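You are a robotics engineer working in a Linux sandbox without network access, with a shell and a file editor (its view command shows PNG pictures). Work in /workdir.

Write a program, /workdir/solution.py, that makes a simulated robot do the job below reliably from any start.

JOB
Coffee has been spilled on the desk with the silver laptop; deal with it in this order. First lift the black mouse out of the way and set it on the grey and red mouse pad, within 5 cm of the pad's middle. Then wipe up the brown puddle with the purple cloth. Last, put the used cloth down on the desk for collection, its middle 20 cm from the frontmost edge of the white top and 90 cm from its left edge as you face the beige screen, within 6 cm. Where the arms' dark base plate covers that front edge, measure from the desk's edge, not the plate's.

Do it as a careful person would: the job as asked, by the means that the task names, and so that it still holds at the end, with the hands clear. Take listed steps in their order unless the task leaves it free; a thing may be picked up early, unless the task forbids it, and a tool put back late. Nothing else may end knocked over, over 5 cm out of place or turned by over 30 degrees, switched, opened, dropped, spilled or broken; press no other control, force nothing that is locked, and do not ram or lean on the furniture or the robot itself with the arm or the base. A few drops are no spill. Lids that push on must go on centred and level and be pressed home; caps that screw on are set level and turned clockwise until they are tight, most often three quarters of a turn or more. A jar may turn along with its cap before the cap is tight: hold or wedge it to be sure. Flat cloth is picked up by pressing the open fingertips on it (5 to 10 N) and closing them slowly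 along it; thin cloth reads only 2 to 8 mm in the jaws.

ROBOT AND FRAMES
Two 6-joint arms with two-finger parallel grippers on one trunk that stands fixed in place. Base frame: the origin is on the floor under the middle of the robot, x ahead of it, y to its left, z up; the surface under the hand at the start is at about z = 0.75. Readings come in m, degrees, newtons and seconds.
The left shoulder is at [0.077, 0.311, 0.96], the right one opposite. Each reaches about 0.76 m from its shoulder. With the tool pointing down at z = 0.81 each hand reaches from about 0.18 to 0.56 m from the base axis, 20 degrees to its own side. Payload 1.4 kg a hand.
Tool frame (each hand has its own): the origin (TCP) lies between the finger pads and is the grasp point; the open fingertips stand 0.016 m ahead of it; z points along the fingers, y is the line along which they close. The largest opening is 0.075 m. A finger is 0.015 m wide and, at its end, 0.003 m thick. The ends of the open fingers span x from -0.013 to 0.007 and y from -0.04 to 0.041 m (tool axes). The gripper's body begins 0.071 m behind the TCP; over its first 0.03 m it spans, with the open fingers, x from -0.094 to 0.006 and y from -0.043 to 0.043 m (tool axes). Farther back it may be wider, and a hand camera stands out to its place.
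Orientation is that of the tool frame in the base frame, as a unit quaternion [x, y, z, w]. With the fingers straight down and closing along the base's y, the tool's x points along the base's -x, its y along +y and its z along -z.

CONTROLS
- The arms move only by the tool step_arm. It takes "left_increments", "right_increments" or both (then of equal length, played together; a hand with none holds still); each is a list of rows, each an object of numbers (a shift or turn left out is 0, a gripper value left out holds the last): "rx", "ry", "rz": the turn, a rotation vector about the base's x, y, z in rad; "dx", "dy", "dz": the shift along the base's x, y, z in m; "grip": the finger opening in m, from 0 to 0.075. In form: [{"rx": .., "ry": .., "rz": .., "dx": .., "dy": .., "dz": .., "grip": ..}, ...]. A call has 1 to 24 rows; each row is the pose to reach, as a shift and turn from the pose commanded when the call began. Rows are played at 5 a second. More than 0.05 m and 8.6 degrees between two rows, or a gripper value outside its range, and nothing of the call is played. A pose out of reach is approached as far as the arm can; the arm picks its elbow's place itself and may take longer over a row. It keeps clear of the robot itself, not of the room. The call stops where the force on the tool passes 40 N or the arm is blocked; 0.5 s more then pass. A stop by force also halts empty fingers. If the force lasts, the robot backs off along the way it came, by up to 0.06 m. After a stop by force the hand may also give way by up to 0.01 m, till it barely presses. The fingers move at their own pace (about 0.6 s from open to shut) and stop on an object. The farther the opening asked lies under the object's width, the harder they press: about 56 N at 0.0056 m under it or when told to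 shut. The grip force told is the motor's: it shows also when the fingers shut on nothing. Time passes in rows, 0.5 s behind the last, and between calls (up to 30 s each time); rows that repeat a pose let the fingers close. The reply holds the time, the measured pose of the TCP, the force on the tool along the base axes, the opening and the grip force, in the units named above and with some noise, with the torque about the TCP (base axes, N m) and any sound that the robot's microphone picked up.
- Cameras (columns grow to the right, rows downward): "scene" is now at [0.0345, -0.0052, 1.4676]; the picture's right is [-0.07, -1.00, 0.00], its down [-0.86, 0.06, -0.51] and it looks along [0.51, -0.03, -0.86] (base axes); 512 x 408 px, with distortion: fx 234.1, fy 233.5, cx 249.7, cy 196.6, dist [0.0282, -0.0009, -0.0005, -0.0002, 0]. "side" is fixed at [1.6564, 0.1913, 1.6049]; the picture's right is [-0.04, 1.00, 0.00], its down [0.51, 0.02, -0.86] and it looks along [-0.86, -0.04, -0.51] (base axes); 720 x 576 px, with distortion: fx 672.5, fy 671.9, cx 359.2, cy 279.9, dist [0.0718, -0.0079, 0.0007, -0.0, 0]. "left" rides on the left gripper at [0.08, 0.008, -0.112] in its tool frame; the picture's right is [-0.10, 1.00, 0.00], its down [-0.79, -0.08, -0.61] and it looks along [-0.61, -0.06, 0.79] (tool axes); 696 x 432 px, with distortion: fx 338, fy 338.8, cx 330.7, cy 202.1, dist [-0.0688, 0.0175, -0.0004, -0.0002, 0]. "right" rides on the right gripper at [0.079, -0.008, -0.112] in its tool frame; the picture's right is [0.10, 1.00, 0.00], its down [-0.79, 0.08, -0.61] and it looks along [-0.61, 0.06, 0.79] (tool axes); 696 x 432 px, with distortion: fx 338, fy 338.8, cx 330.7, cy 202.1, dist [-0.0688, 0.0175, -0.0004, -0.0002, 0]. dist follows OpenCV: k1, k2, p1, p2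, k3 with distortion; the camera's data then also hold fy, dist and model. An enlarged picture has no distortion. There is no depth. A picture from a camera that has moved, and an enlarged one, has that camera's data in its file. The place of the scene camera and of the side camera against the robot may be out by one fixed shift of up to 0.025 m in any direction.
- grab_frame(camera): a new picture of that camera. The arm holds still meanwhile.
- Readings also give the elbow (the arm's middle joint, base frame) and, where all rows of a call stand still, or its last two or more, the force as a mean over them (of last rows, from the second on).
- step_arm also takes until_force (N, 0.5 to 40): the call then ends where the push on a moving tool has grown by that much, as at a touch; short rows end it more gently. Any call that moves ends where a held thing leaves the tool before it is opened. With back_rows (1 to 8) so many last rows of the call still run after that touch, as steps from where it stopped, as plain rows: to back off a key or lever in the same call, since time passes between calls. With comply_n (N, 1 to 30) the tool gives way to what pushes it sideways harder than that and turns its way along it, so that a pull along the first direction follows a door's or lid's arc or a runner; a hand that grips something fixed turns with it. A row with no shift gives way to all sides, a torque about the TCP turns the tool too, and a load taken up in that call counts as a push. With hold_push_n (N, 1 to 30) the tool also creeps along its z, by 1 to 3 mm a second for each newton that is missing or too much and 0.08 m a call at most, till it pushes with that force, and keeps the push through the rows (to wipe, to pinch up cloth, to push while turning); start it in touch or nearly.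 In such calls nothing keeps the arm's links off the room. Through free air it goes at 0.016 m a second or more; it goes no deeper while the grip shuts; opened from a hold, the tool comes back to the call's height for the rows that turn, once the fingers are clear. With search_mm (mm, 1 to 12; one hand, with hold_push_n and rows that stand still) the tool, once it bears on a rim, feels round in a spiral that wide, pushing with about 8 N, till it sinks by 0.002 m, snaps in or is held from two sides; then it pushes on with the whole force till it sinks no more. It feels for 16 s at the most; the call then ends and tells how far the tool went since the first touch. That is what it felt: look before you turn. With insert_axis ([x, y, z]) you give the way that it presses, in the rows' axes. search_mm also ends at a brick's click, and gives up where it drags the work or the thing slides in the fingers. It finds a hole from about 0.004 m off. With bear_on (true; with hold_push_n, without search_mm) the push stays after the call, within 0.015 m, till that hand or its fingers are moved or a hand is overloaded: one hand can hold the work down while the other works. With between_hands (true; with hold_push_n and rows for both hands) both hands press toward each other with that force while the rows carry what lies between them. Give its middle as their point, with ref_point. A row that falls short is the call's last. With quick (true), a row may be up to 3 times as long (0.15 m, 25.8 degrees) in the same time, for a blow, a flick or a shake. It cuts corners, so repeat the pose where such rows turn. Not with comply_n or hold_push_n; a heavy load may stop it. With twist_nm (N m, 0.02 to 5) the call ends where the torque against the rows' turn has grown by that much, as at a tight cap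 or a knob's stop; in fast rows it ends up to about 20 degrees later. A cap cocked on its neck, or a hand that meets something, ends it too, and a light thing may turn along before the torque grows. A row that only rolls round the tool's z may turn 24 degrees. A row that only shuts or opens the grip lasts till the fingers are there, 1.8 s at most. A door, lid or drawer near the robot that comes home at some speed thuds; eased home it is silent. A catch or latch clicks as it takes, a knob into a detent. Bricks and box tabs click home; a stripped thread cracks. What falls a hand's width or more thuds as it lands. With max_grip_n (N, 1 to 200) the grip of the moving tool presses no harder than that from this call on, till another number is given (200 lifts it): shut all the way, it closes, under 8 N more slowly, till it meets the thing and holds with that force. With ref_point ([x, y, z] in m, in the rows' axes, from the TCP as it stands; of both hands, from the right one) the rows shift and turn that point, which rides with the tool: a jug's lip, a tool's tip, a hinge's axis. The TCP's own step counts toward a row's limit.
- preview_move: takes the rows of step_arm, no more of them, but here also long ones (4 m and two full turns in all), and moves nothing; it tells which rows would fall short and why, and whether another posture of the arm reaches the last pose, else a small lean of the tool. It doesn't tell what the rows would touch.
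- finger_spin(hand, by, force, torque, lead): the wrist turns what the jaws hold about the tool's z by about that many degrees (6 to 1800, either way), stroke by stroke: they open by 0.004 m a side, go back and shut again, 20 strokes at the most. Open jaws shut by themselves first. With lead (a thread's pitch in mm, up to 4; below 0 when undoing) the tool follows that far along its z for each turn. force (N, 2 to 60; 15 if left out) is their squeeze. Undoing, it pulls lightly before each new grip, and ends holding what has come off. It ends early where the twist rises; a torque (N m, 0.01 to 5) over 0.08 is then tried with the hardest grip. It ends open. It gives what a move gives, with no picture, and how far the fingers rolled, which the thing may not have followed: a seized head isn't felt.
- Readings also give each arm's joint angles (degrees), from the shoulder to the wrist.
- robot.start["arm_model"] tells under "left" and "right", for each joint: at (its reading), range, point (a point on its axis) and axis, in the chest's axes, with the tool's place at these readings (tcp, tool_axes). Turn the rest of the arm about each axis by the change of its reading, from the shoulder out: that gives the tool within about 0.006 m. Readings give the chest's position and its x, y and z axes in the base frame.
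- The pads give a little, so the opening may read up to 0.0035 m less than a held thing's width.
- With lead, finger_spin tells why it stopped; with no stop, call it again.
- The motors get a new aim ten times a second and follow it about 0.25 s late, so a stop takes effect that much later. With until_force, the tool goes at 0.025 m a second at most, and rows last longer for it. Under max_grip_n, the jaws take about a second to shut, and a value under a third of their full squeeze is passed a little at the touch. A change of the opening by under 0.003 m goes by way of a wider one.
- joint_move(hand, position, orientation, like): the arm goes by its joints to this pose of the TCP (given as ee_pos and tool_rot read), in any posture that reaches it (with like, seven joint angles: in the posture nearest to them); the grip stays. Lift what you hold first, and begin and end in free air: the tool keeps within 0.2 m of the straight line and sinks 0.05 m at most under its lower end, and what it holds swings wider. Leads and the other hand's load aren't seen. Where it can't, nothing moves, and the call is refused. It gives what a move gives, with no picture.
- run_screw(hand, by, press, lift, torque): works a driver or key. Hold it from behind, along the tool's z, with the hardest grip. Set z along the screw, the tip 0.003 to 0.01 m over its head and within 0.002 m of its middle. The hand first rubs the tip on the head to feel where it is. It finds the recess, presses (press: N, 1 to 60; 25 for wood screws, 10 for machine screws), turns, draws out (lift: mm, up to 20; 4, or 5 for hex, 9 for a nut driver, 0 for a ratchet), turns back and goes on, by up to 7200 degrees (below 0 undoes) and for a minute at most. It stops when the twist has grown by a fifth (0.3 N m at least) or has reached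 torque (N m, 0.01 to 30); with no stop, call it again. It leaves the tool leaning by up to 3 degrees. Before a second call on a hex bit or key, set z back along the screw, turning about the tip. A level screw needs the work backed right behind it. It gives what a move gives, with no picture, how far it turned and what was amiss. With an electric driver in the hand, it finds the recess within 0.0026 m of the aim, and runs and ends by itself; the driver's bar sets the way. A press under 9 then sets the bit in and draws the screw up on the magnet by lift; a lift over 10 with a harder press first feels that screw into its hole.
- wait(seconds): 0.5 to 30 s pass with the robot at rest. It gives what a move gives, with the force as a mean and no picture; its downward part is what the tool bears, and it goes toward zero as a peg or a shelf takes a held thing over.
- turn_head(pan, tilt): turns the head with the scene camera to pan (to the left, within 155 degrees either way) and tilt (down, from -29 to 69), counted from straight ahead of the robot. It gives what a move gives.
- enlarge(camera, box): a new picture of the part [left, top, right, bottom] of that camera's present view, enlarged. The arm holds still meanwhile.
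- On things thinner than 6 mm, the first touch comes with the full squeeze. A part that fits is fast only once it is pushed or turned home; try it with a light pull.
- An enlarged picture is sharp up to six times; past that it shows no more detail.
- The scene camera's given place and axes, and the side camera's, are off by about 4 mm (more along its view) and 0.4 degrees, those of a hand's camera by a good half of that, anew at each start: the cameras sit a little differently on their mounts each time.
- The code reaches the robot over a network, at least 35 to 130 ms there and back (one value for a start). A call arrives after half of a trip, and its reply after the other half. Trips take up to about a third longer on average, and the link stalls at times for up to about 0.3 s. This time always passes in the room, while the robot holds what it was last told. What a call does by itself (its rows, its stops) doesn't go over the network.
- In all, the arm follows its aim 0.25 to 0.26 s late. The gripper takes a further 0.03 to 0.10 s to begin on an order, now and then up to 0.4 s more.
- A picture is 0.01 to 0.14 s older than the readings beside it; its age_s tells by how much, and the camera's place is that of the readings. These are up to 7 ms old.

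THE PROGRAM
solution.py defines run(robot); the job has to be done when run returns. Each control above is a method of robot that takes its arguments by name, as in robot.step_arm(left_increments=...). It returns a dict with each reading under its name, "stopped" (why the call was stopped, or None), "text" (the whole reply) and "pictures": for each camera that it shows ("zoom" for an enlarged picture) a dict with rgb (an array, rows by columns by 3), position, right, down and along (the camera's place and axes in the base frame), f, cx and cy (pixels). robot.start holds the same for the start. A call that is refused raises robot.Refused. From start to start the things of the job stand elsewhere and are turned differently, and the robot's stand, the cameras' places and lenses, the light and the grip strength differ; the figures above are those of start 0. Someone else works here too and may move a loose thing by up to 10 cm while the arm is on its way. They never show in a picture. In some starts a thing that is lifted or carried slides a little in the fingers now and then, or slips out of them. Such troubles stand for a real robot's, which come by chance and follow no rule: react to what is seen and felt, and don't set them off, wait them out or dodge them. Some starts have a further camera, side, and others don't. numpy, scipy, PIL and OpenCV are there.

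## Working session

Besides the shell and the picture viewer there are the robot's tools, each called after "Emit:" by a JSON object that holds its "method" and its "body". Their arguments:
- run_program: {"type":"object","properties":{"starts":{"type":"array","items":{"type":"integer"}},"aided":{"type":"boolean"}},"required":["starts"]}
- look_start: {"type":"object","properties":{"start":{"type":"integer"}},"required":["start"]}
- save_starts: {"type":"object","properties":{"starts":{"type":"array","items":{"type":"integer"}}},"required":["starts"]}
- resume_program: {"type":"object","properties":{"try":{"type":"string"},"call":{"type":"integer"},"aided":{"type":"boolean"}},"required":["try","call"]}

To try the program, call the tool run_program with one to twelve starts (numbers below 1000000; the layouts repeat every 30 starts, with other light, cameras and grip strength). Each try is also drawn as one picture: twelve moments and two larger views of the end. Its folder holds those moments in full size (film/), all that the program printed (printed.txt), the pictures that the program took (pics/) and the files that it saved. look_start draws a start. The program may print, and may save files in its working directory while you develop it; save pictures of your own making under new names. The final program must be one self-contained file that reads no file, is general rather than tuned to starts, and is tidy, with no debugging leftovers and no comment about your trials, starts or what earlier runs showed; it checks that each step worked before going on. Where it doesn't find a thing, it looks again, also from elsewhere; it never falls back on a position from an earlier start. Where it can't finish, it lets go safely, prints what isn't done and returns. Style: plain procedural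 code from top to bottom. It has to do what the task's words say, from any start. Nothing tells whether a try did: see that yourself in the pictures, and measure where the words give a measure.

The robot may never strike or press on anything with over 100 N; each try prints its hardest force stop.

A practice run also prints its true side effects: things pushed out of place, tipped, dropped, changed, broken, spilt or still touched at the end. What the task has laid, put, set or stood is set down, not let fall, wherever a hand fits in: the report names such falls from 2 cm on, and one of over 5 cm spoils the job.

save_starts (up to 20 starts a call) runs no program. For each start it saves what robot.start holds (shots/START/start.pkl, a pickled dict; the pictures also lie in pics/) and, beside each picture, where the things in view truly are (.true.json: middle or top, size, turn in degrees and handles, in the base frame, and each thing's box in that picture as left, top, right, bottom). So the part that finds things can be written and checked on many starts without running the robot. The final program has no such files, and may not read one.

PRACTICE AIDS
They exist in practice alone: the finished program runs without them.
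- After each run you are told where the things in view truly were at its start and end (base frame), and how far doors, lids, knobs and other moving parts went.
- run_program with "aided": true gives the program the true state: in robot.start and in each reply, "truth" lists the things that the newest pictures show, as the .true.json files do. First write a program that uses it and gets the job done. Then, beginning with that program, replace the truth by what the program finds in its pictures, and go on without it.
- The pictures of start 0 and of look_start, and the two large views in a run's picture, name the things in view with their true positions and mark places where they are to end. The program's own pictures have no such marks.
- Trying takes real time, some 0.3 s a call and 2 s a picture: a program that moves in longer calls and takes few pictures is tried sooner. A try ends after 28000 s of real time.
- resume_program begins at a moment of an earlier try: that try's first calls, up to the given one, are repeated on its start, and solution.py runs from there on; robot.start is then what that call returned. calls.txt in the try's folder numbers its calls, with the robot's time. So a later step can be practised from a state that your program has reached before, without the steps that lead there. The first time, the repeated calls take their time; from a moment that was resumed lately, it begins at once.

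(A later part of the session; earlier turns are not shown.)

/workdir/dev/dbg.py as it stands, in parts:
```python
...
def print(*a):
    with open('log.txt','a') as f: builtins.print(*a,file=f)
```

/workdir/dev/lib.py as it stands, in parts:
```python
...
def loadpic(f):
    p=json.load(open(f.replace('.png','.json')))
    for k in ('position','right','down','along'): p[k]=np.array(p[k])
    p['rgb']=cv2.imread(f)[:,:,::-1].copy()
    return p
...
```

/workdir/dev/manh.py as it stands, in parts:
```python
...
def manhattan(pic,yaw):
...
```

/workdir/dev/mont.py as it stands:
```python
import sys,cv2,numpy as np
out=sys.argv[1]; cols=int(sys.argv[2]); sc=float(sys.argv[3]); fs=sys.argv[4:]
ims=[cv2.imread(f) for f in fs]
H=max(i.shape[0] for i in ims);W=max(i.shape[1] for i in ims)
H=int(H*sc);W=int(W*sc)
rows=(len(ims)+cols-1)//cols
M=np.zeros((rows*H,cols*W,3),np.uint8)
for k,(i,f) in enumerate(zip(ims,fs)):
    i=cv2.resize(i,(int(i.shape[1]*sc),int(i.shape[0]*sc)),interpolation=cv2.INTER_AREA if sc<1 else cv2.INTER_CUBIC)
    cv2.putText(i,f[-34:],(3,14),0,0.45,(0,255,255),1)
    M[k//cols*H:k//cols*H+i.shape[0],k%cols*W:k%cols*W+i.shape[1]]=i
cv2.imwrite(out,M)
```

Emit:
{"method": "run_program", "body": {"starts": [30,34,35,36,37,45]}}

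```text
start 30: the program ran to its end; ended at 61 s after 53 calls; force stops 0; side effects: none; picture: runs/007_start30/film.png
truly, at the start (base frame, m): mouse middle [0.6, 0.266, 0.768], turned 156.0 degrees; mouse pad middle [0.643, -0.054, 0.751], its own corners [[0.538, 0.073, 0.752], [0.538, -0.18, 0.752], [0.749, -0.18, 0.752], [0.749, 0.072, 0.752]], 100% lying open; purple cloth middle [0.672, -0.333, 0.757], its own corners [[0.772, -0.418, 0.752], [0.774, -0.413, 0.755], [0.773, -0.409, 0.759], [0.76, -0.418, 0.763]], 26% lying open; desk front strip top [0.296, 0.295, 0.75], turned -90.0 degrees; USB stick middle [0.5, 0.694, 0.754], turned 0.0 degrees; right mouse button middle [0.574, 0.243, 0.773], turned to -0.0 degrees (shut 0.0, open 2.0); surface cleaner bottle trigger middle [0.691, 0.721, 0.93], turned to -0.0 degrees (shut 0.0, open 20.0); scroll wheel middle [0.588, 0.238, 0.774], turned to 0.0 degrees (shut 0.0, open 360.0); left mouse button middle [0.599, 0.232, 0.774], turned to -0.0 degrees (shut 0.0, open 2.0); surface cleaner bottle middle [0.68, 0.75, 0.862], turned 110.0 degrees
truly, at the end (base frame, m): mouse middle [0.648, -0.051, 0.773], turned 58.0 degrees; mouse pad middle [0.643, -0.054, 0.751], its own corners [[0.538, 0.073, 0.752], [0.538, -0.18, 0.752], [0.749, -0.18, 0.752], [0.749, 0.072, 0.752]], 100% lying open; purple cloth middle [0.672, -0.333, 0.757], its own corners [[0.772, -0.418, 0.752], [0.774, -0.413, 0.755], [0.773, -0.409, 0.759], [0.76, -0.418, 0.763]], 26% lying open; desk front strip top [0.296, 0.295, 0.75], turned -90.0 degrees
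truly, parts that move: right mouse button turns from 0 (shut) to 2 (open) degrees: -0 at the start, -0 to -0 on the way, -0 at the end; surface cleaner bottle trigger turns from 0 (shut) to 20 (open) degrees: -0 at the start, -0 to -0 on the way, -0 at the end; scroll wheel turns from 0 (shut) to 360 (open) degrees: 0 at the start, 0 to 0 on the way, 0 at the end; left mouse button turns from 0 (shut) to 2 (open) degrees: -0 at the start, -0 to -0 on the way, -0 at the end; laptop lid turns from 0 (shut) to 130 (open) degrees: -0 at the start, -0 to -0 on the way, -0 at the end
Not done: the coffee is not all wiped up, and the cloth may not be at the collection spot.

start 34: the program ran to its end; ended at 60 s after 49 calls; force stops 0; side effects: none; picture: runs/007_start34/film.png
truly, at the start (base frame, m): mouse middle [0.693, 0.055, 0.768], turned 30.0 degrees; mouse pad middle [0.594, -0.104, 0.751], its own corners [[0.609, 0.06, 0.752], [0.43, -0.119, 0.752], [0.579, -0.267, 0.752], [0.757, -0.089, 0.752]], 100% lying open; purple cloth middle [0.416, -0.322, 0.757], its own corners [[0.427, -0.452, 0.752], [0.432, -0.45, 0.755], [0.434, -0.447, 0.759], [0.419, -0.444, 0.763]], 26% lying open; desk front strip top [0.595, 0.388, 0.75], turned -135.0 degrees
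truly, at the end (base frame, m): mouse middle [0.599, -0.107, 0.77], turned 53.0 degrees; mouse pad middle [0.594, -0.104, 0.751], its own corners [[0.609, 0.059, 0.752], [0.43, -0.119, 0.752], [0.579, -0.267, 0.752], [0.757, -0.089, 0.752]], 100% lying open; purple cloth middle [0.416, -0.322, 0.757], its own corners [[0.427, -0.452, 0.752], [0.432, -0.45, 0.755], [0.434, -0.447, 0.759], [0.419, -0.444, 0.763]], 26% lying open; desk front strip top [0.595, 0.388, 0.75], turned -135.0 degrees
truly, parts that move: right mouse button turns from 0 (shut) to 2 (open) degrees: -0 at the start, -0 to -0 on the way, -0 at the end; scroll wheel turns from 0 (shut) to 360 (open) degrees: -0 at the start, -0 to -0 on the way, -0 at the end; left mouse button turns from 0 (shut) to 2 (open) degrees: -0 at the start, -0 to -0 on the way, -0 at the end; laptop lid turns from 0 (shut) to 130 (open) degrees: -0 at the start, -0 to -0 on the way, -0 at the end
Not done: the coffee is not all wiped up, and the cloth may not be at the collection spot.

start 35: the program ran to its end; ended at 100 s after 81 calls; force stops 0; side effects: none; picture: runs/007_start35/film.png
truly, at the start (base frame, m): mouse middle [0.69, 0.159, 0.768], turned -42.0 degrees; mouse pad middle [0.593, -0.104, 0.751], its own corners [[0.488, 0.023, 0.752], [0.488, -0.23, 0.752], [0.699, -0.23, 0.752], [0.699, 0.022, 0.752]], 100% lying open; purple cloth middle [0.622, -0.383, 0.757], its own corners [[0.722, -0.468, 0.752], [0.724, -0.463, 0.755], [0.723, -0.459, 0.759], [0.71, -0.468, 0.763]], 26% lying open; desk front strip top [0.246, 0.245, 0.75], turned -90.0 degrees; USB stick middle [0.45, 0.644, 0.754], turned 0.0 degrees; surface cleaner bottle trigger middle [0.641, 0.671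, 0.93], turned to -0.0 degrees (shut 0.0, open 20.0); surface cleaner bottle middle [0.63, 0.7, 0.862], turned 110.0 degrees
truly, at the end (base frame, m): mouse middle [0.596, -0.102, 0.77], turned -122.0 degrees; mouse pad middle [0.593, -0.104, 0.751], its own corners [[0.488, 0.023, 0.752], [0.488, -0.23, 0.752], [0.699, -0.23, 0.752], [0.699, 0.022, 0.752]], 100% lying open; purple cloth middle [0.622, -0.383, 0.757], its own corners [[0.722, -0.468, 0.752], [0.724, -0.463, 0.755], [0.723, -0.459, 0.759], [0.71, -0.468, 0.763]], 26% lying open; desk front strip top [0.246, 0.245, 0.75], turned -90.0 degrees; USB stick middle [0.45, 0.644, 0.754], turned 0.0 degrees
truly, parts that move: surface cleaner bottle trigger turns from 0 (shut) to 20 (open) degrees: -0 at the start, -0 to -0 on the way, -0 at the end; left mouse button turns from 0 (shut) to 2 (open) degrees: -0 at the start, -0 to -0 on the way, -0 at the end; scroll wheel turns from 0 (shut) to 360 (open) degrees: 0 at the start, 0 to 0 on the way, -0 at the end; right mouse button turns from 0 (shut) to 2 (open) degrees: -0 at the start, -0 to -0 on the way, -0 at the end; laptop lid turns from 0 (shut) to 130 (open) degrees: -0 at the start, -0 to -0 on the way, -0 at the end
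Not done: the coffee is not all wiped up, and the cloth may not be at the collection spot.

start 36: the program ran to its end; ended at 75 s after 64 calls; force stops 0; side effects: none; picture: runs/007_start36/film.png
truly, at the start (base frame, m): mouse middle [0.62, 0.422, 0.768], turned -11.0 degrees; mouse pad middle [0.643, -0.004, 0.751], its own corners [[0.538, 0.123, 0.752], [0.538, -0.13, 0.752], [0.749, -0.13, 0.752], [0.749, 0.122, 0.752]], 100% lying open; purple cloth middle [0.672, -0.283, 0.757], its own corners [[0.772, -0.368, 0.752], [0.774, -0.363, 0.755], [0.773, -0.359, 0.759], [0.76, -0.368, 0.763]], 26% lying open; desk front strip top [0.296, 0.345, 0.75], turned -90.0 degrees; left mouse button middle [0.613, 0.455, 0.774], turned to -0.0 degrees (shut 0.0, open 2.0); USB stick middle [0.5, 0.744, 0.754], turned 0.0 degrees; scroll wheel middle [0.626, 0.452, 0.774], turned to 0.0 degrees (shut 0.0, open 360.0)
truly, at the end (base frame, m): mouse middle [0.653, -0.005, 0.77], turned -113.0 degrees; mouse pad middle [0.643, -0.004, 0.751], its own corners [[0.538, 0.123, 0.752], [0.538, -0.13, 0.752], [0.749, -0.13, 0.752], [0.749, 0.122, 0.752]], 100% lying open; purple cloth middle [0.672, -0.283, 0.757], its own corners [[0.772, -0.368, 0.752], [0.774, -0.363, 0.755], [0.773, -0.359, 0.759], [0.76, -0.368, 0.763]], 26% lying open; desk front strip top [0.296, 0.345, 0.75], turned -90.0 degrees
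truly, parts that move: left mouse button turns from 0 (shut) to 2 (open) degrees: -0 at the start, -0 to -0 on the way, -0 at the end; scroll wheel turns from 0 (shut) to 360 (open) degrees: 0 at the start, 0 to 0 on the way, -0 at the end; right mouse button turns from 0 (shut) to 2 (open) degrees: -0 at the start, -0 to -0 on the way, -0 at the end; laptop lid turns from 0 (shut) to 130 (open) degrees: -0 at the start, -0 to -0 on the way, -0 at the end; surface cleaner bottle trigger turns from 0 (shut) to 20 (open) degrees: -0 at the start, -0 to -0 on the way, -0 at the end
Not done: the coffee is not all wiped up, and the cloth may not be at the collection spot.

start 37: the program ran to its end; ended at 61 s after 51 calls; force stops 0; side effects: none; picture: runs/007_start37/film.png
truly, at the start (base frame, m): mouse middle [0.677, 0.354, 0.768], turned 140.0 degrees; mouse pad middle [0.643, -0.054, 0.751], its own corners [[0.538, 0.073, 0.752], [0.538, -0.18, 0.752], [0.749, -0.18, 0.752], [0.749, 0.072, 0.752]], 100% lying open; purple cloth middle [0.672, -0.333, 0.757], its own corners [[0.772, -0.418, 0.752], [0.774, -0.413, 0.755], [0.773, -0.409, 0.759], [0.76, -0.418, 0.763]], 26% lying open; desk front strip top [0.296, 0.295, 0.75], turned -90.0 degrees; USB stick middle [0.5, 0.694, 0.754], turned 0.0 degrees; surface cleaner bottle trigger middle [0.691, 0.721, 0.93], turned to -0.0 degrees (shut 0.0, open 20.0); right mouse button middle [0.646, 0.339, 0.773], turned to -0.0 degrees (shut 0.0, open 2.0); scroll wheel middle [0.657, 0.33, 0.774], turned to 0.0 degrees (shut 0.0, open 360.0); surface cleaner bottle middle [0.68, 0.75, 0.862], turned 110.0 degrees; left mouse button middle [0.667, 0.321, 0.774], turned to -0.0 degrees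 (shut 0.0, open 2.0)
truly, at the end (base frame, m): mouse middle [0.643, -0.057, 0.772], turned 58.0 degrees; mouse pad middle [0.643, -0.054, 0.751], its own corners [[0.538, 0.073, 0.752], [0.538, -0.18, 0.752], [0.749, -0.18, 0.752], [0.749, 0.072, 0.752]], 100% lying open; purple cloth middle [0.672, -0.333, 0.757], its own corners [[0.772, -0.418, 0.752], [0.774, -0.413, 0.755], [0.773, -0.409, 0.759], [0.76, -0.418, 0.763]], 26% lying open; desk front strip top [0.296, 0.295, 0.75], turned -90.0 degrees
truly, parts that move: surface cleaner bottle trigger turns from 0 (shut) to 20 (open) degrees: -0 at the start, -0 to -0 on the way, -0 at the end; right mouse button turns from 0 (shut) to 2 (open) degrees: -0 at the start, -0 to -0 on the way, -0 at the end; scroll wheel turns from 0 (shut) to 360 (open) degrees: 0 at the start, 0 to 0 on the way, 0 at the end; left mouse button turns from 0 (shut) to 2 (open) degrees: -0 at the start, -0 to -0 on the way, -0 at the end; laptop lid turns from 0 (shut) to 130 (open) degrees: -0 at the start, -0 to -0 on the way, -0 at the end
Not done: the coffee is not all wiped up, and the cloth may not be at the collection spot.

start 45: the program ran to its end; ended at 163 s after 100 calls; force stops 0; side effects: none; picture: runs/007_start45/film.png
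truly, at the start (base frame, m): mouse middle [0.609, 0.351, 0.768], turned -172.0 degrees; mouse pad middle [0.643, -0.004, 0.751], its own corners [[0.538, 0.123, 0.752], [0.538, -0.13, 0.752], [0.749, -0.13, 0.752], [0.749, 0.122, 0.752]], 100% lying open; purple cloth middle [0.672, -0.283, 0.757], its own corners [[0.772, -0.368, 0.752], [0.774, -0.363, 0.755], [0.773, -0.359, 0.759], [0.76, -0.368, 0.763]], 26% lying open; desk front strip top [0.296, 0.345, 0.75], turned -90.0 degrees; USB stick middle [0.5, 0.744, 0.754], turned 0.0 degrees; right mouse button middle [0.599, 0.318, 0.773], turned to -0.0 degrees (shut 0.0, open 2.0); scroll wheel middle [0.613, 0.32, 0.774], turned to 0.0 degrees (shut 0.0, open 360.0); left mouse button middle [0.626, 0.321, 0.774], turned to -0.0 degrees (shut 0.0, open 2.0); surface cleaner bottle trigger middle [0.691, 0.771, 0.93], turned to -0.0 degrees (shut 0.0, open 20.0)
truly, at the end (base frame, m): mouse middle [0.609, 0.351, 0.768], turned -172.0 degrees; mouse pad middle [0.643, -0.004, 0.751], its own corners [[0.538, 0.123, 0.752], [0.538, -0.13, 0.752], [0.749, -0.13, 0.752], [0.749, 0.122, 0.752]], 100% lying open; purple cloth middle [0.672, -0.283, 0.757], its own corners [[0.772, -0.368, 0.752], [0.774, -0.363, 0.755], [0.773, -0.359, 0.759], [0.76, -0.368, 0.763]], 26% lying open; desk front strip top [0.296, 0.345, 0.75], turned -90.0 degrees; right mouse button middle [0.599, 0.318, 0.773], turned to -0.0 degrees (shut 0.0, open 2.0); scroll wheel middle [0.613, 0.32, 0.774], turned to 0.0 degrees (shut 0.0, open 360.0); left mouse button middle [0.626, 0.321, 0.774], turned to -0.0 degrees (shut 0.0, open 2.0)
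truly, parts that move: right mouse button turns from 0 (shut) to 2 (open) degrees: -0 at the start, -0 to -0 on the way, -0 at the end; scroll wheel turns from 0 (shut) to 360 (open) degrees: 0 at the start, 0 to 0 on the way, 0 at the end; left mouse button turns from 0 (shut) to 2 (open) degrees: -0 at the start, -0 to -0 on the way, -0 at the end; surface cleaner bottle trigger turns from 0 (shut) to 20 (open) degrees: -0 at the start, -0 to -0 on the way, -0 at the end; laptop lid turns from 0 (shut) to 130 (open) degrees: -0 at the start, -0 to -0 on the way, -0 at the end
Not done: the mouse is not on the middle of its pad, so the coffee is not wiped up nor the cloth put down.
```

```bash
cd /workdir; head -40 runs/007_start45/log.txt | cut -c1-260; echo; cut -c1-190 runs/007_start35/log.txt
```

```text
    1.8 l n=5 p=[0.254 0.406 0.997] e=[ 0.1  2.2 -2.9] lat=1.9 er=0.3 tilt=0 F=[2.2, 3.7, 3.0] gap=0.0751 gf=0.1  
    4.5 r n=11 p=[ 0.254 -0.403  1.   ] e=[-0.6 -0.  -0.1] lat=-0.3 er=0.3 tilt=0 F=[0.3, 0.5, -1.6] gap=0.0751 gf=0.0  
  = find_head_error [-0.0043, 0.0042, -0.0077, -0.0012, -0.0024, 0.0025] 0.0s
  = find_collection_spot None 0.1s
  = find_pad {'middle': [0.6448, -0.0053, 0.75], 'axis': 89.7205} 0.1s
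    9.6 l n=15 p=[0.502 0.07  0.924] e=[-1.6  1.5  4.1] lat=0.6 er=0.7 tilt=20 F=[-11.2, 5.7, -3.1] gap=0.0751 gf=0.1  
  = find_collection_spot [0.3589, 0.0022, 0.75] 0.1s
  = find_standing_things 143pts@[0.777, 0.914, 0.75] 0.2s
    15.0 l n=13 p=[0.256 0.398 0.995] e=[ 1.8 -5.2 -5.1] lat=-5.4 er=0.6 tilt=0 F=[-1.1, -0.3, -3.4] gap=0.0751 gf=0.1  
  = find_pad {'middle': [0.6446, -0.0053, 0.75], 'axis': 89.6108} 0.2s
  = find_mouse_roughly [{'middle': [0.5985, 0.3516, 0.75], 'axis': 81.2402}] 0.2s
  = fit_dark_shape [[0.6095, 0.3483, 96.6944], 0.7361] 0.0s
  = fit_dark_shape [[0.6096, 0.3499, 278.1227], 0.8333] 0.0s
  = find_mouse {'middle': [0.6096, 0.3499, 0.75], 'axis': -81.8773, 'share': 0.8333} 0.1s
  = plan_grasp {'place': [0.606, 0.3756, 0.773], 'pitch': 25.0, 'along': -0.026} 0.0s
>> pick_mouse ['left', {'middle': [0.6096, 0.3499, 0.75], 'axis': -81.8773, 'share': 0.8333}, {'place': [0.606, 0.3756, 0.773], 'pitch': 25.0, 'along': -0.026}]
    22.4 l n=23 p=[0.568 0.446 0.869] e=[-15.8  -2.7  11.2] lat=-14.3 er=1.0 tilt=26 F=[-0.9, -0.6, 1.2] gap=0.0751 gf=0.1  
    23.1 l n=1 p=[0.566 0.446 0.853] e=[-17.   -3.7  -5.4] lat=-17.9 er=0.7 tilt=26 F=[-3.9, -1.8, 0.2] gap=0.0751 gf=0.1  
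    23.9 l n=1 p=[0.568 0.444 0.853] e=[-15.7  -4.7  -5.3] lat=-16.8 er=0.5 tilt=26 F=[-1.9, -0.2, -1.7] gap=0.0751 gf=0.2  
    24.7 l n=1 p=[0.567 0.444 0.853] e=[-16.2  -5.   -5.4] lat=-17.3 er=0.6 tilt=26 F=[5.7, 3.1, -0.2] gap=0.0751 gf=0.0  
<< pick_mouse False 0.0s
    25.6 l n=2 p=[0.557 0.44  0.889] e=[-10.2  -4.   -1.4] lat=-10.8 er=0.3 tilt=26 F=[4.7, 2.0, 0.2] gap=0.0751 gf=0.0  
    30.4 l n=21 p=[0.258 0.404 1.009] e=[4.1 0.7 9.1] lat=-1.3 er=0.8 tilt=0 F=[5.0, 1.0, 3.4] gap=0.0751 gf=0.1  
  = find_pad {'middle': [0.6446, -0.0052, 0.75], 'axis': 89.6996} 0.2s
  = find_mouse_roughly [{'middle': [0.5988, 0.3518, 0.75], 'axis': 80.892}] 0.2s
  = fit_dark_shape [[0.6095, 0.3483, 96.5212], 0.7361] 0.0s
  = fit_dark_shape [[0.6096, 0.3498, 278.2347], 0.8194] 0.0s
  = find_mouse {'middle': [0.6096, 0.3498, 0.75], 'axis': -81.7653, 'share': 0.8194} 0.1s
  = plan_grasp {'place': [0.6083, 0.3587, 0.773], 'pitch': 30.0, 'along': -0.009} 0.0s
>> pick_mouse ['left', {'middle': [0.6096, 0.3498, 0.75], 'axis': -81.7653, 'share': 0.8194}, {'place': [0.6083, 0.3587, 0.773], 'pitch': 30.0, 'along': -0.009}]
    36.2 l n=24 p=[0.562 0.432 0.856] e=[-23.7  -5.    3.9] lat=-23.4 er=1.0 tilt=30 F=[-9.5, -3.8, -1.2] gap=0.0751 gf=0.1  
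    37.0 l n=1 p=[0.57  0.433 0.854] e=[-15.2  -4.4   1.7] lat=-15.3 er=0.8 tilt=31 F=[-6.0, -2.0, 0.1] gap=0.0751 gf=0.0  
    37.8 l n=1 p=[0.572 0.434 0.853] e=[-14.2  -3.7   0.4] lat=-14.4 er=0.3 tilt=31 F=[-1.5, -0.7, 1.6] gap=0.0751 gf=0.1  
    38.5 l n=1 p=[0.566 0.431 0.843] e=[-19.7  -6.2  -9.2] lat=-21.4 er=1.1 tilt=31 F=[-6.7, -2.3, -1.0] gap=0.0751 gf=0.1  
<< pick_mouse False 0.0s
    39.7 l n=3 p=[0.554 0.427 0.885] e=[-11.8  -3.9  -4.8] lat=-12.7 er=0.4 tilt=31 F=[7.3, 4.2, -0.1] gap=0.0751 gf=0.0  
    44.6 l n=22 p=[0.259 0.404 1.008] e=[5.  0.3 8.4] lat=-2.0 er=1.1 tilt=0 F=[5.7, 3.1, 2.5] gap=0.0751 gf=0.0  
  = find_pad {'middle': [0.6446, -0.0051, 0.75], 'axis': 89.7086} 0.1s
  = find_mouse_roughly [{'middle': [0.5987, 0.3517, 0.75], 'axis': 80.8094}] 0.2s
  = fit_dark_shape [[0.6095, 0.3483, 96.7589], 0.75] 0.0s

    1.6 l n=5 p=[0.257 0.406 1.   ] e=[3.1 2.7 0.3] lat=1.0 er=0.4 tilt=0 F=[3.6, 2.2, 2.2] gap=0.075 gf=0.0  
    4.1 r n=9 p=[ 0.253 -0.403  0.999] e=[-0.9  0.5 -0.6] lat=-0.0 er=0.5 tilt=0 F=[-3.6, 2.5, -2.5] gap=0.0747 gf=0.0  
  = find_head_error [-0.001, 0.0059, -0.0037, -0.0008, 0.0004, -0.0044] 0.0s
  = find_collection_spot None 0.1s
  = find_pad {'middle': [0.5938, -0.104, 0.75], 'axis': 90.0838} 0.2s
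    10.0 l n=16 p=[ 0.454 -0.004  0.923] e=[-4.8 -2.7  2.8] lat=-5.1 er=0.8 tilt=20 F=[-7.2, 5.7, -3.9] gap=0.075 gf=0.1  
  = find_collection_spot None 0.1s
    13.4 l n=3 p=[ 0.478 -0.018  0.922] e=[-28.   19.5   1.6] lat=-1.4 er=0.3 tilt=20 F=[-0.7, -0.1, 0.8] gap=0.075 gf=0.1  
  = find_collection_spot None 0.1s
    16.2 l n=2 p=[ 0.478 -0.018  0.918] e=[-28.2  20.3  -1.7] lat=-0.9 er=0.3 tilt=20 F=[-10.9, 6.9, -3.5] gap=0.075 gf=0.0  
  = find_collection_spot [0.3095, -0.0965, 0.75] 0.1s
  = find_standing_things 183pts@[0.738, 0.827, 0.75] 0.2s
    22.1 l n=15 p=[0.257 0.406 0.996] e=[ 2.4  2.8 -3.5] lat=1.4 er=0.4 tilt=0 F=[-1.9, 0.0, -3.0] gap=0.075 gf=0.0  
  = find_pad {'middle': [0.5941, -0.104, 0.75], 'axis': 90.0119} 0.2s
  = find_mouse_roughly [{'middle': [0.6836, 0.1614, 0.75], 'axis': -138.3682}] 0.2s
  = fit_dark_shape [[0.6908, 0.1618, -131.3351], 0.6389] 0.0s
  = fit_dark_shape [[0.6885, 0.1592, 47.869], 0.8611] 0.0s
  = find_mouse {'middle': [0.6885, 0.1592, 0.75], 'axis': 47.869, 'share': 0.8611} 0.1s
  = plan_grasp None 0.0s
>> turn_mouse ['left', {'middle': [0.6885, 0.1592, 0.75], 'axis': 47.869, 'share': 0.8611}]
    26.5 l n=1 p=[0.256 0.408 0.998]  tilt=0 F=[-1.6, -1.6, -0.9] gap=0.0 gf=41.9  
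    30.9 l n=19 p=[0.654 0.084 0.835] e=[-1.2  1.6  3.6] lat=1.2 er=0.3 tilt=42 F=[-15.1, 6.8, 0.8] gap=0.0 gf=41.2  
    32.6 l n=5 p=[0.659 0.081 0.776] e=[ 3.7 -1.9  5.5] lat=-0.6 er=0.9 tilt=43 F=[-3.8, 2.0, 1.6] gap=0.0 gf=41.2  
    33.4 l n=1 p=[0.656 0.083 0.768] e=[-0.   0.1 -2.9] lat=0.1 er=0.1 tilt=42 F=[-12.6, 5.1, 2.5] gap=0.0 gf=41.8  
    34.6 l n=3 p=[0.659 0.096 0.767] e=[-1.7 -8.5 -4.1] lat=-8.6 er=0.9 tilt=42 F=[4.4, -3.3, -0.3] gap=0.0 gf=42.0  
    35.7 l n=2 p=[0.66  0.099 0.768] e=[-0.6 -5.2 -3.5] lat=-5.1 er=0.8 tilt=42 F=[14.7, -5.0, -2.2] gap=0.0 gf=41.6  
    36.5 l n=1 p=[0.66  0.109 0.767] e=[-0.2  4.5 -4.2] lat=4.3 er=0.4 tilt=41 F=[-1.4, -1.7, -1.3] gap=0.0 gf=41.2  
    37.4 l n=1 p=[0.66  0.11  0.768] e=[-0.5  5.7 -3. ] lat=5.3 er=0.6 tilt=41 F=[10.3, -3.0, -2.9] gap=0.0 gf=41.4  
    39.2 l n=6 p=[0.644 0.14  0.771] e=[-2.5  0.6 -0.1] lat=-0.2 er=1.3 tilt=41 F=[4.9, -2.2, -1.8] gap=0.0 gf=41.9  
    40.6 l n=3 p=[0.644 0.123 0.774] e=[1.9 3.2 2.6] lat=3.7 er=0.7 tilt=42 F=[10.3, -3.2, -3.1] gap=0.0 gf=41.5  
<< turn_mouse True 0.0s
    42.4 l n=6 p=[0.643 0.125 0.884] e=[-0.4  1.7 -6.4] lat=1.4 er=0.4 tilt=42 F=[-1.8, 0.8, -2.8] gap=0.0 gf=41.5  
    46.1 l n=15 p=[0.258 0.4   1.011] e=[ 4.  -3.  10.7] lat=-4.5 er=1.2 tilt=1 F=[-2.9, -0.9, -1.7] gap=0.0 gf=41.4  
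    47.3 l n=1 p=[0.257 0.401 1.011]  tilt=1 F=[1.4, 0.2, -0.1] gap=0.0748 gf=0.0  
  = find_pad {'middle': [0.5941, -0.104, 0.75], 'axis': 89.9585} 0.2s
  = find_mouse_roughly [{'middle': [0.6878, 0.1817, 0.75], 'axis': -148.3591}] 0.2s
  = fit_dark_shape [[0.6941, 0.1839, -144.022], 0.6944] 0.0s
  = fit_dark_shape [[0.6917, 0.1819, 34.8864], 0.8611] 0.0s
  = find_mouse {'middle': [0.6917, 0.1819, 0.75], 'axis': 34.8864, 'share': 0.8611} 0.1s
  = plan_grasp {'place': [0.6703, 0.1671, 0.7705], 'pitch': 45.0, 'along': -0.026} 0.0s
>> pick_mouse ['left', {'middle': [0.6917, 0.1819, 0.75], 'axis': 34.8864, 'share': 0.8611}, {'place': [0.6703, 0.1671, 0.7705], 'pitch': 45.0, 'along': -0.026}]
    51.9 l n=16 p=[0.589 0.12  0.84 ] e=[-2.8  2.5  6.3] lat=3.2 er=0.4 tilt=45 F=[-7.6, 5.1, 0.9] gap=0.0748 gf=0.0  
    52.8 l n=1 p=[0.593 0.118 0.832] e=[ 0.8  0.  -1.2] lat=-0.3 er=0.4 tilt=45 F=[-7.3, 5.4, 1.0] gap=0.0748 gf=0.1  
  = fit_dark_shape [[-0.0047, 0.0025, 0.0019, -0.0697, 0.0013, 0.0296], 0.7639] 0.0s
  = find_hand_error [-0.0047, 0.0025, 0.0019, -0.0697, 0.0013, 0.0296] 0.0s
    54.0 l n=2 p=[0.632 0.134 0.801] e=[-4.3 -5.9  1.3] lat=-2.6 er=0.5 tilt=47 F=[-10.0, 4.0, 1.0] gap=0.0748 gf=0.1  
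    54.8 l n=1 p=[0.64  0.14  0.802] e=[ 3.7 -0.1  1.8] lat=-2.1 er=0.6 tilt=48 F=[-14.0, 6.6, 1.4] gap=0.0748 gf=0.1  
  = fit_dark_shape [[0.0002, 0.0023, -0.0003, -0.0845, 0.0368, 0.0607], 0.5556] 0.0s
  = find_hand_error [0.0002, 0.0023, -0.0003, -0.0845, 0.0368, 0.0607] 0.0s
    56.3 l n=3 p=[0.646 0.151 0.794] e=[ 0.1  0.6 -4.6] lat=0.6 er=0.8 tilt=49 F=[0.8, -1.5, 0.2] gap=0.0748 gf=0.2  
    57.1 l n=1 p=[0.645 0.152 0.789] e=[-1.1  1.3 -9.7] lat=1.9 er=0.7 tilt=49 F=[0.8, -0.6, -0.3] gap=0.0748 gf=0.1  
    58.2 l n=2 p=[0.645 0.151 0.796] e=[-0.6  0.6 -2.5] lat=0.9 er=0.4 tilt=49 F=[9.5, -4.0, -2.8] gap=0.0748 gf=0.1  
    59.4 l n=3 p=[0.66  0.158 0.801] e=[ 1.7  0.1 16.1] lat=-1.1 er=1.4 tilt=50 F=[-5.4, 2.7, 1.2] gap=0.0748 gf=0.0  
    60.7 l n=3 p=[0.66  0.156 0.785] e=[ 2.4 -1.1 -0. ] lat=-2.2 er=0.1 tilt=49 F=[-7.0, 3.2, 0.5] gap=0.0748 gf=0.2  
    61.5 l n=1 p=[0.658 0.158 0.78 ] e=[-0.1  0.2 -4.5] lat=0.3 er=0.4 tilt=49 F=[3.3, -1.4, -0.3] gap=0.0748 gf=0.0  
    62.5 l n=1 p=[0.658 0.158 0.78 ] e=[-0.5  0.5 -4.6] lat=0.8 er=0.5 tilt=49 F=[2.5, -1.2, -0.1] gap=0.0748 gf=0.1  
    63.4 l n=1 p=[0.658 0.158 0.781] e=[-0.4  0.7 -4. ] lat=0.9 er=0.4 tilt=49 F=[10.4, -4.6, -2.2] gap=0.0748 gf=0.0  
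    64.3 l n=1 p=[0.656 0.156 0.781] e=[-2.  -1.1 -3.9] lat=0.2 er=0.5 tilt=49 F=[9.1, -3.9, -2.3] gap=0.0748 gf=0.1  
    65.2 l n=1 p=[0.658 0.158 0.785] e=[-0.2  0.7 -0.1] lat=0.7 er=0.2 tilt=50 F=[0.1, -0.8, -1.1] gap=0.0748 gf=0.0  
    66.2 l n=2 p=[0.673 0.16  0.798] e=[ 6.2 -2.9 23.2] lat=-6.1 er=2.4 tilt=51 F=[-5.7, 2.5, 1.4] gap=0.0748 gf=0.2  
    67.6 l n=4 p=[0.665 0.163 0.774] e=[-1.9  0.7 -1.6] lat=1.6 er=0.4 tilt=49 F=[-0.7, -0.2, 1.9] gap=0.0748 gf=0.1  
    68.5 l n=1 p=[0.665 0.163 0.772] e=[-1.7  0.2 -3.5] lat=1.1 er=0.6 tilt=49 F=[0.2, 0.2, 0.9] gap=0.0748 gf=0.1  
    69.3 l n=1 p=[0.665 0.163 0.772] e=[-1.1  0.2 -3. ] lat=0.8 er=0.5 tilt=49 F=[-4.4, 0.8, 1.7] gap=0.0748 gf=0.1  
>> touch_down ['left', [0.6702, 0.1648, 0.7708], 'rot', 0.025]
    70.2 l n=1 p=[0.669 0.163 0.772] e=[-1.1 -2.2  5.5] lat=-1.4 er=0.3 tilt=49 F=[-10.8, 2.1, 3.7] gap=0.0748 gf=0.1  
<< touch_down None 0.0s
    71.8 l n=2 p=[0.673 0.163 0.773]  tilt=50 F=[-0.8, 0.3, 2.2] gap=0.0608 gf=26.6  
<< pick_mouse True 0.2s
>> carry_mouse ['left', {'place': [0.6703, 0.1671, 0.7705], 'pitch': 45.0, 'along': -0.026}, {'middle': [0.5941, -0.104, 0.75], 'axis': 89.9585}]
    73.3 l n=4 p=[0.663 0.167 0.778] e=[-10.3   4.3 -31. ] lat=10.0 er=3.2 tilt=48 F=[0.4, -1.8, -3.9] gap=0.0608 gf=26.8  
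    74.5 l n=3 p=[0.674 0.163 0.81 ] e=[0.1 0.3 0.3] lat=0.2 er=0.6 tilt=50 F=[10.9, -4.5, -3.6] gap=0.0608 gf=27.0  
    76.3 l n=5 p=[0.66  0.127 0.811] e=[ 86.5 215.7   1.2] lat=224.2 er=58.7 tilt=45 F=[2.2, 0.3, -2.8] gap=0.0608 gf=27.3  
    78.2 l n=5 p=[0.644 0.086 0.813] e=[ 70.7 174.8   3.7] lat=182.1 er=47.8 tilt=42 F=[3.4, -0.7, -2.1] gap=0.0608 gf=26.8  
    79.9 l n=5 p=[0.626 0.046 0.81 ] e=[ 52.7 134.    0.8] lat=138.7 er=37.2 tilt=39 F=[-6.2, 3.8, -2.6] gap=0.0608 gf=26.5  
    81.6 l n=5 p=[0.611 0.003 0.812] e=[37.9 91.5  2.1] lat=95.9 er=25.6 tilt=39 F=[13.3, -8.0, -3.1] gap=0.0608 gf=26.6  
    83.2 l n=5 p=[ 0.594 -0.039  0.811] e=[20.6 49.5  1.8] lat=51.9 er=13.8 tilt=41 F=[11.9, -7.9, -2.1] gap=0.0608 gf=27.3  
    84.9 l n=5 p=[ 0.577 -0.079  0.811] e=[3.8 9.2 1.4] lat=9.7 er=2.7 tilt=44 F=[-1.6, 2.4, -1.0] gap=0.0608 gf=26.8  
    85.9 l n=2 p=[ 0.574 -0.088  0.807] e=[ 0.1  0.6 -2. ] lat=0.6 er=0.2 tilt=45 F=[-0.2, 1.1, -0.5] gap=0.0608 gf=26.8  
  = find_pad None 0.1s
    87.4 l n=3 p=[ 0.578 -0.092  0.807] e=[ 4.3 -4.  21.3] lat=-0.6 er=1.9 tilt=47 F=[-5.7, 4.8, 2.2] gap=0.0608 gf=27.4  
    88.6 l n=3 p=[ 0.572 -0.089  0.782] e=[-1.5 -0.5 -3.4] lat=-1.3 er=0.4 tilt=45 F=[0.3, 1.1, 0.7] gap=0.0608 gf=26.9  
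>> touch_down ['left', [0.5734, -0.0883, 0.7734], 'rot', 0.04]
    89.5 l n=1 p=[ 0.574 -0.09   0.78 ] e=[ 0.4 -1.2  3.5] lat=-0.7 er=0.5 tilt=45 F=[-5.0, 4.6, 1.5] gap=0.0608 gf=26.5  
    90.4 l n=1 p=[ 0.574 -0.09   0.778] e=[ 0.8 -1.9  4.4] lat=-1.0 er=0.8 tilt=46 F=[-7.2, 5.1, 2.3] gap=0.0608 gf=27.0  
<< touch_down None 0.0s
<< carry_mouse None 0.2s
>> touch_down ['left', [0.5742, -0.0902, 0.7779], 'rot', 0.006]
    91.2 l n=1 p=[ 0.577 -0.093  0.776] e=[ 2.7 -2.5  4.6] lat=-0.4 er=0.9 tilt=47 F=[-5.5, 4.0, 2.3] gap=0.0608 gf=27.2  
<< touch_down None 0.0s
    92.5 l n=2 p=[ 0.577 -0.092  0.773]  tilt=46 F=[-5.9, 4.1, 1.4] gap=0.0748 gf=0.1  
    94.3 l n=6 p=[ 0.571 -0.086  0.863] e=[ -5.6   5.4 -27.1] lat=0.9 er=2.9 tilt=44 F=[-6.3, 5.2, -2.8] gap=0.0748 gf=0.1  
    98.7 l n=19 p=[0.256 0.399 1.015] e=[ 1.9 -4.1 15. ] lat=-4.5 er=1.5 tilt=2 F=[-1.6, -1.8, -2.2] gap=0.0748 gf=0.1  
  = find_pad {'middle': [0.5945, -0.104, 0.75], 'axis': 90.0293} 0.2s
  = find_mouse_roughly [{'middle': [0.5782, -0.1022, 0.75], 'axis': 133.6928}] 0.2s
  = fit_dark_shape [[0.5987, -0.1056, 146.5406], 0.6667] 0.0s
  = fit_dark_shape [[0.5965, -0.1037, 327.831], 0.7778] 0.0s
  = find_mouse {'middle': [0.5965, -0.1037, 0.75], 'axis': -32.169, 'share': 0.7778} 0.1s
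  = find_puddle 1112pts@[0.421, 0.081, 0.75] 0.1s
```

```bash
cd /workdir && for s in 30 34 36 37; do echo == $s; grep -E "collection|find_mouse |plan_grasp|fit_dark_shape \[\[[^]]*,[^]]*,[^]]*,[^]]*\]|turn_mouse T|puddle|heard|\[\'[a-z]+ [a-z]" runs/007_start$s/log.txt | cut -c1-150; done; sed -n '/>> pick_mouse/,/<< pick_mouse/p' runs/007_start30/log.txt | grep -v '  = ' | cut -c1-120; ls runs/007_start35/pics/*.png
```

```text
== 30
  = find_collection_spot None 0.1s
  = find_collection_spot [0.3536, -0.0487, 0.75] 0.1s
  = find_mouse {'middle': [0.5998, 0.2632, 0.75], 'axis': 65.5884, 'share': 0.7639} 0.1s
  = plan_grasp {'place': [0.589, 0.2395, 0.768], 'pitch': 45.0, 'along': -0.026} 0.0s
  = fit_dark_shape [[-0.0069, -0.0004, 0.0014, -0.0363, 0.0206, 0.0098], 0.6806] 0.0s
  = fit_dark_shape [[-0.0078, -0.0042, 0.0013, -0.0689, 0.0221, 0.0076], 0.6528] 0.1s
  = find_mouse {'middle': [0.6511, -0.0537, 0.75], 'axis': 147.3906, 'share': 0.75} 0.1s
  = find_puddle 1105pts@[0.473, 0.128, 0.75] 0.1s
== 34
  = find_collection_spot [0.4008, 0.1001, 0.75] 0.1s
  = find_mouse {'middle': [0.6917, 0.0562, 0.75], 'axis': 120.1254, 'share': 0.7778} 0.1s
  = plan_grasp None 0.0s
<< turn_mouse True 0.0s
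  = find_mouse {'middle': [0.6784, 0.0393, 0.75], 'axis': -35.0128, 'share': 0.8333} 0.1s
  = plan_grasp {'place': [0.6571, 0.0542, 0.768], 'pitch': 45.0, 'along': -0.026} 0.0s
  = fit_dark_shape [[-0.0023, 0.002, 0.0041, 0.0273, 0.0096, 0.0134], 0.6806] 0.0s
  = fit_dark_shape [[-0.0032, 0.0024, 0.003, 0.0523, 0.0213, 0.018], 0.5139] 0.0s
  = find_mouse {'middle': [0.5983, -0.1065, 0.75], 'axis': 142.8865, 'share': 0.7778} 0.1s
  = find_puddle 912pts@[0.6, 0.154, 0.75] 0.1s
== 36
  = find_collection_spot None 0.1s
  = find_collection_spot [0.3535, 0.0172, 0.75] 0.1s
  = find_mouse {'middle': [0.6241, 0.425, 0.75], 'axis': 79.0701, 'share': 0.8056} 0.1s
  = plan_grasp {'place': [0.6224, 0.4161, 0.7693], 'pitch': 45.0, 'along': -0.009} 0.0s
  = fit_dark_shape [[0.0051, 0.0027, 0.0051, -0.0011, 0.0066, 0.0266], 0.8333] 0.0s
  = fit_dark_shape [[0.0063, -0.0013, 0.0011, -0.0159, -0.0002, 0.0384], 0.8194] 0.0s
  = find_mouse None 0.1s
  = find_mouse None 0.1s
  = find_mouse {'middle': [0.6589, -0.0095, 0.75], 'axis': -24.62, 'share': 0.6528} 0.1s
  = find_puddle 1122pts@[0.474, 0.179, 0.75] 0.1s
== 37
  = find_collection_spot None 0.1s
  = find_collection_spot [0.3562, -0.0488, 0.75] 0.1s
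  = find_mouse {'middle': [0.674, 0.3534, 0.75], 'axis': -130.3078, 'share': 0.9167} 0.1s
  = plan_grasp {'place': [0.6572, 0.3335, 0.768], 'pitch': 45.0, 'along': -0.026} 0.0s
  = fit_dark_shape [[-0.0056, -0.0012, 0.0072, -0.0104, -0.0044, -0.0066], 0.75] 0.0s
  = fit_dark_shape [[-0.0085, -0.0045, 0.0078, -0.0169, 0.0069, -0.0264], 0.7639] 0.0s
  = find_mouse {'middle': [0.6435, -0.0571, 0.75], 'axis': 147.5078, 'share': 0.8333} 0.1s
  = find_puddle 1117pts@[0.471, 0.13, 0.75] 0.1s
>> pick_mouse ['left', {'middle': [0.5998, 0.2632, 0.75], 'axis': 65.5884, 'share': 0.7639}, {'place': [0.589, 0.2395, 0
    20.2 l n=14 p=[0.548 0.161 0.837] e=[-2.4  5.6  5.9] lat=4.5 er=0.5 tilt=45 F=[-9.7, 6.3, -1.4] gap=0.0749 gf=0.1  
    20.9 l n=1 p=[0.552 0.155 0.832] e=[1.4 0.  1.5] lat=-1.2 er=0.4 tilt=45 F=[-7.2, 5.5, 0.4] gap=0.0749 gf=0.0  
    22.0 l n=2 p=[0.58  0.192 0.803] e=[ 3.2 -5.9  5.2] lat=-5.4 er=0.8 tilt=47 F=[0.6, -1.0, 2.3] gap=0.0749 gf=0.1  
    22.7 l n=1 p=[0.576 0.196 0.794] e=[-0.5 -1.3 -4.1] lat=-0.1 er=0.3 tilt=47 F=[4.9, -3.4, -0.2] gap=0.0749 gf=0.0  
    24.0 l n=3 p=[0.58  0.219 0.786] e=[-5.5  1.3 -9. ] lat=5.5 er=1.3 tilt=49 F=[6.8, -2.7, -1.2] gap=0.0749 gf=0.1  
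    24.9 l n=2 p=[0.587 0.218 0.798] e=[1.7 0.1 3.4] lat=-1.5 er=0.4 tilt=49 F=[-11.9, 6.5, 0.2] gap=0.0749 gf=0.0  
    25.7 l n=1 p=[0.587 0.219 0.797] e=[2.  1.1 2.2] lat=-1.3 er=0.5 tilt=50 F=[5.1, -2.8, -0.6] gap=0.0749 gf=0.1  
    26.9 l n=3 p=[0.593 0.231 0.786] e=[2.2 0.4 5.7] lat=-1.8 er=1.2 tilt=50 F=[2.6, -2.7, 1.7] gap=0.0749 gf=0.1  
    27.6 l n=1 p=[0.59  0.231 0.78 ] e=[-0.6  0.5 -0.8] lat=0.7 er=0.3 tilt=49 F=[-0.7, 0.1, 1.0] gap=0.0749 gf=0.1  
    28.7 l n=2 p=[0.593 0.239 0.77 ] e=[-1.7 -1.3 -1.1] lat=0.9 er=0.8 tilt=49 F=[-13.1, 5.2, 1.9] gap=0.0749 gf=0.1  
>> touch_down ['left', [0.5968, 0.2438, 0.7667], 'rot', 0.025]
    29.4 l n=1 p=[0.596 0.24  0.769] e=[-0.7 -4.3  5. ] lat=-1.1 er=0.5 tilt=49 F=[-10.3, 2.6, 3.6] gap=0.0749 gf=0.1  
<< touch_down None 0.0s
    31.0 l n=2 p=[0.599 0.241 0.769]  tilt=49 F=[-7.5, 2.1, 3.1] gap=0.0612 gf=27.7  
<< pick_mouse True 0.2s
runs/007_start35/pics/000_left.png
runs/007_start35/pics/000_right.png
runs/007_start35/pics/000_scene.png
runs/007_start35/pics/000_side.png
runs/007_start35/pics/005_scene.png
runs/007_start35/pics/006_scene.png
runs/007_start35/pics/007_zoom.png
runs/007_start35/pics/011_scene.png
runs/007_start35/pics/012_scene.png
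runs/007_start35/pics/015_scene.png
runs/007_start35/pics/016_scene.png
runs/007_start35/pics/019_scene.png
runs/007_start35/pics/020_scene.png
runs/007_start35/pics/024_scene.png
runs/007_start35/pics/025_zoom.png
runs/007_start35/pics/026_zoom.png
runs/007_start35/pics/043_zoom.png
runs/007_start35/pics/045_zoom.png
runs/007_start35/pics/049_left.png
runs/007_start35/pics/052_left.png
runs/007_start35/pics/084_zoom.png
runs/007_start35/pics/095_zoom.png
runs/007_start35/pics/096_zoom.png
runs/007_start35/pics/097_zoom.png
```

```bash
cd /workdir && python3 dev/mont.py /tmp/m.png 3 1 $(ls runs/007_start35/pics/*scene.png | tail -7 | sed -n '2p;4p;6p') && python3 dev/mont.py /tmp/m2.png 4 0.55 $(for s in 30 34 35 36; do ls runs/007_start$s/pics/*left.png | tail -2; done)
```

```text
(no output)
```

View /tmp/m.png

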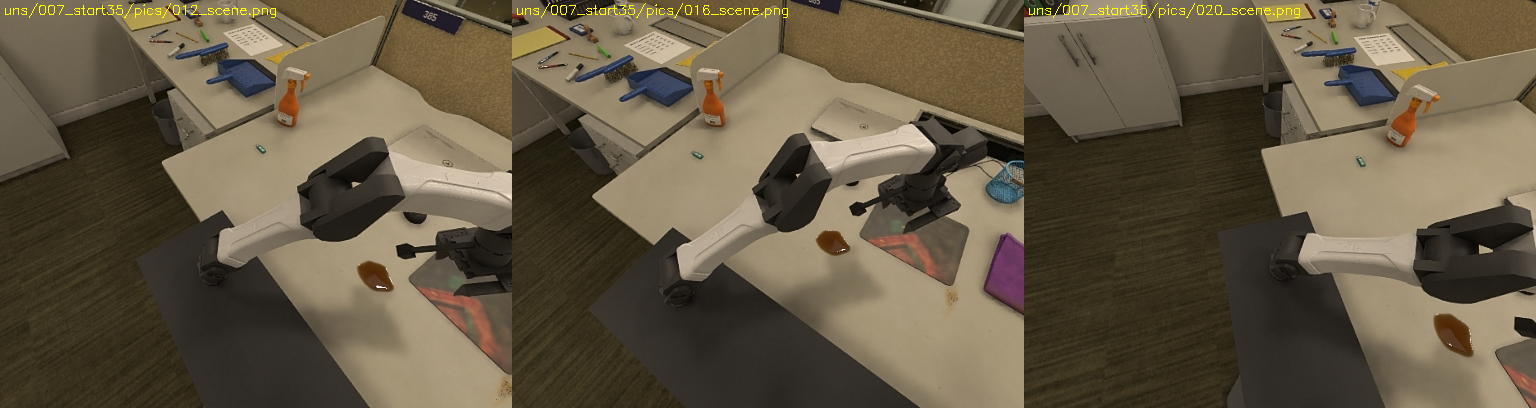

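View /tmp/m2.png

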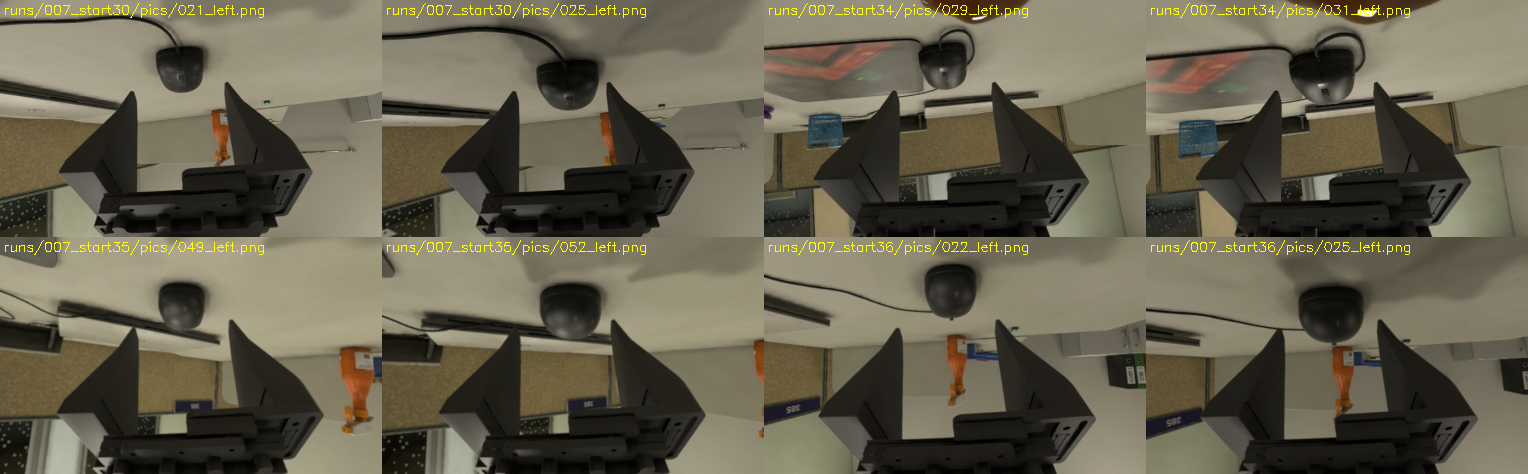

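```bash
cd /workdir/dev && cat manh.py && cat > t6.py <<'E'
exec(open('a_head.py').read()+open('b_see.py').read())
from lib import loadpic,truth
from manh import manhattan
import glob,time
np.set_printoptions(precision=4,suppress=True,linewidth=200)
for s in (30,34,35,36,37):
    for f in sorted(glob.glob(f'../runs/007_start{s}/pics/*left.png'))[1:]:
        t=time.time();print(s,manhattan(loadpic(f),-45*(s==34)),round(time.time()-t,2))
print(cv2.__version__)
E
python3 t6.py
```

```text
from cal import *
def manhattan(pic,yaw):
    g=(255*(pic['rgb'].mean(2)/255)**.6).astype(np.uint8)
    L=cv2.createLineSegmentDetector().detect(g)[0][:,0]
    ln=np.hypot(*(L[:,2:]-L[:,:2]).T);L=L[ln>22];ln=ln[ln>22]
    n=np.cross(rays(pic,L[:,:2]),rays(pic,L[:,2:]));n/=np.linalg.norm(n,axis=1)[:,None]
    A=Rot.from_euler('z',yaw,degrees=True).as_matrix()
    G=np.radians(np.stack(np.meshgrid(*[np.arange(-9,9.1,1.)]*3),-1).reshape(-1,3))
    def res(e): return np.abs(np.einsum('...ij,nj->...ni',A.T@Rot.from_rotvec(e).as_matrix(),n)).min(-1)
    sc=(np.exp(-(res(G)/0.012)**2)*ln).sum(-1)
    e=least_squares(lambda e:(lambda r:r/np.sqrt(1+r*r))(res(e)/0.008)*np.sqrt(ln),G[sc.argmax()]).x
    return e,(ln*(res(e)<0.008)).sum()
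if __name__=='__main__':
    for s in (1,4,5,13):
        for f in sorted(glob.glob(f'../runs/005_start{s}/pics/*_left.png')):
            pic=loadpic(f);e,w=manhattan(pic,-45 if s==4 else 0)
            print(s,f[-12:-9],np.degrees(e).round(1),int(w),end=' | ')
        print()
30 (array([-0.0247,  0.0072,  0.0285]), np.float32(1777.2069)) 0.15
30 (array([-0.0279,  0.0074,  0.0252]), np.float32(1862.479)) 0.13
34 (array([ 0.0427, -0.0246, -0.0096]), np.float32(3803.2166)) 0.16
34 (array([ 0.0457, -0.0255, -0.0049]), np.float32(3112.2334)) 0.15
35 (array([-0.0684,  0.0232,  0.0189]), np.float32(2196.3687)) 0.14
35 (array([-0.0687,  0.0915,  0.0151]), np.float32(2497.0295)) 0.13
36 (array([0.044 , 0.0478, 0.1533]), np.float32(1752.9036)) 0.12
36 (array([0.0524, 0.0587, 0.1485]), np.float32(1739.7737)) 0.11
37 (array([ 0.0078, -0.0065, -0.0208]), np.float32(2251.0312)) 0.13
37 (array([ 0.0084, -0.0068, -0.0247]), np.float32(2457.334)) 0.13
4.12.0
```

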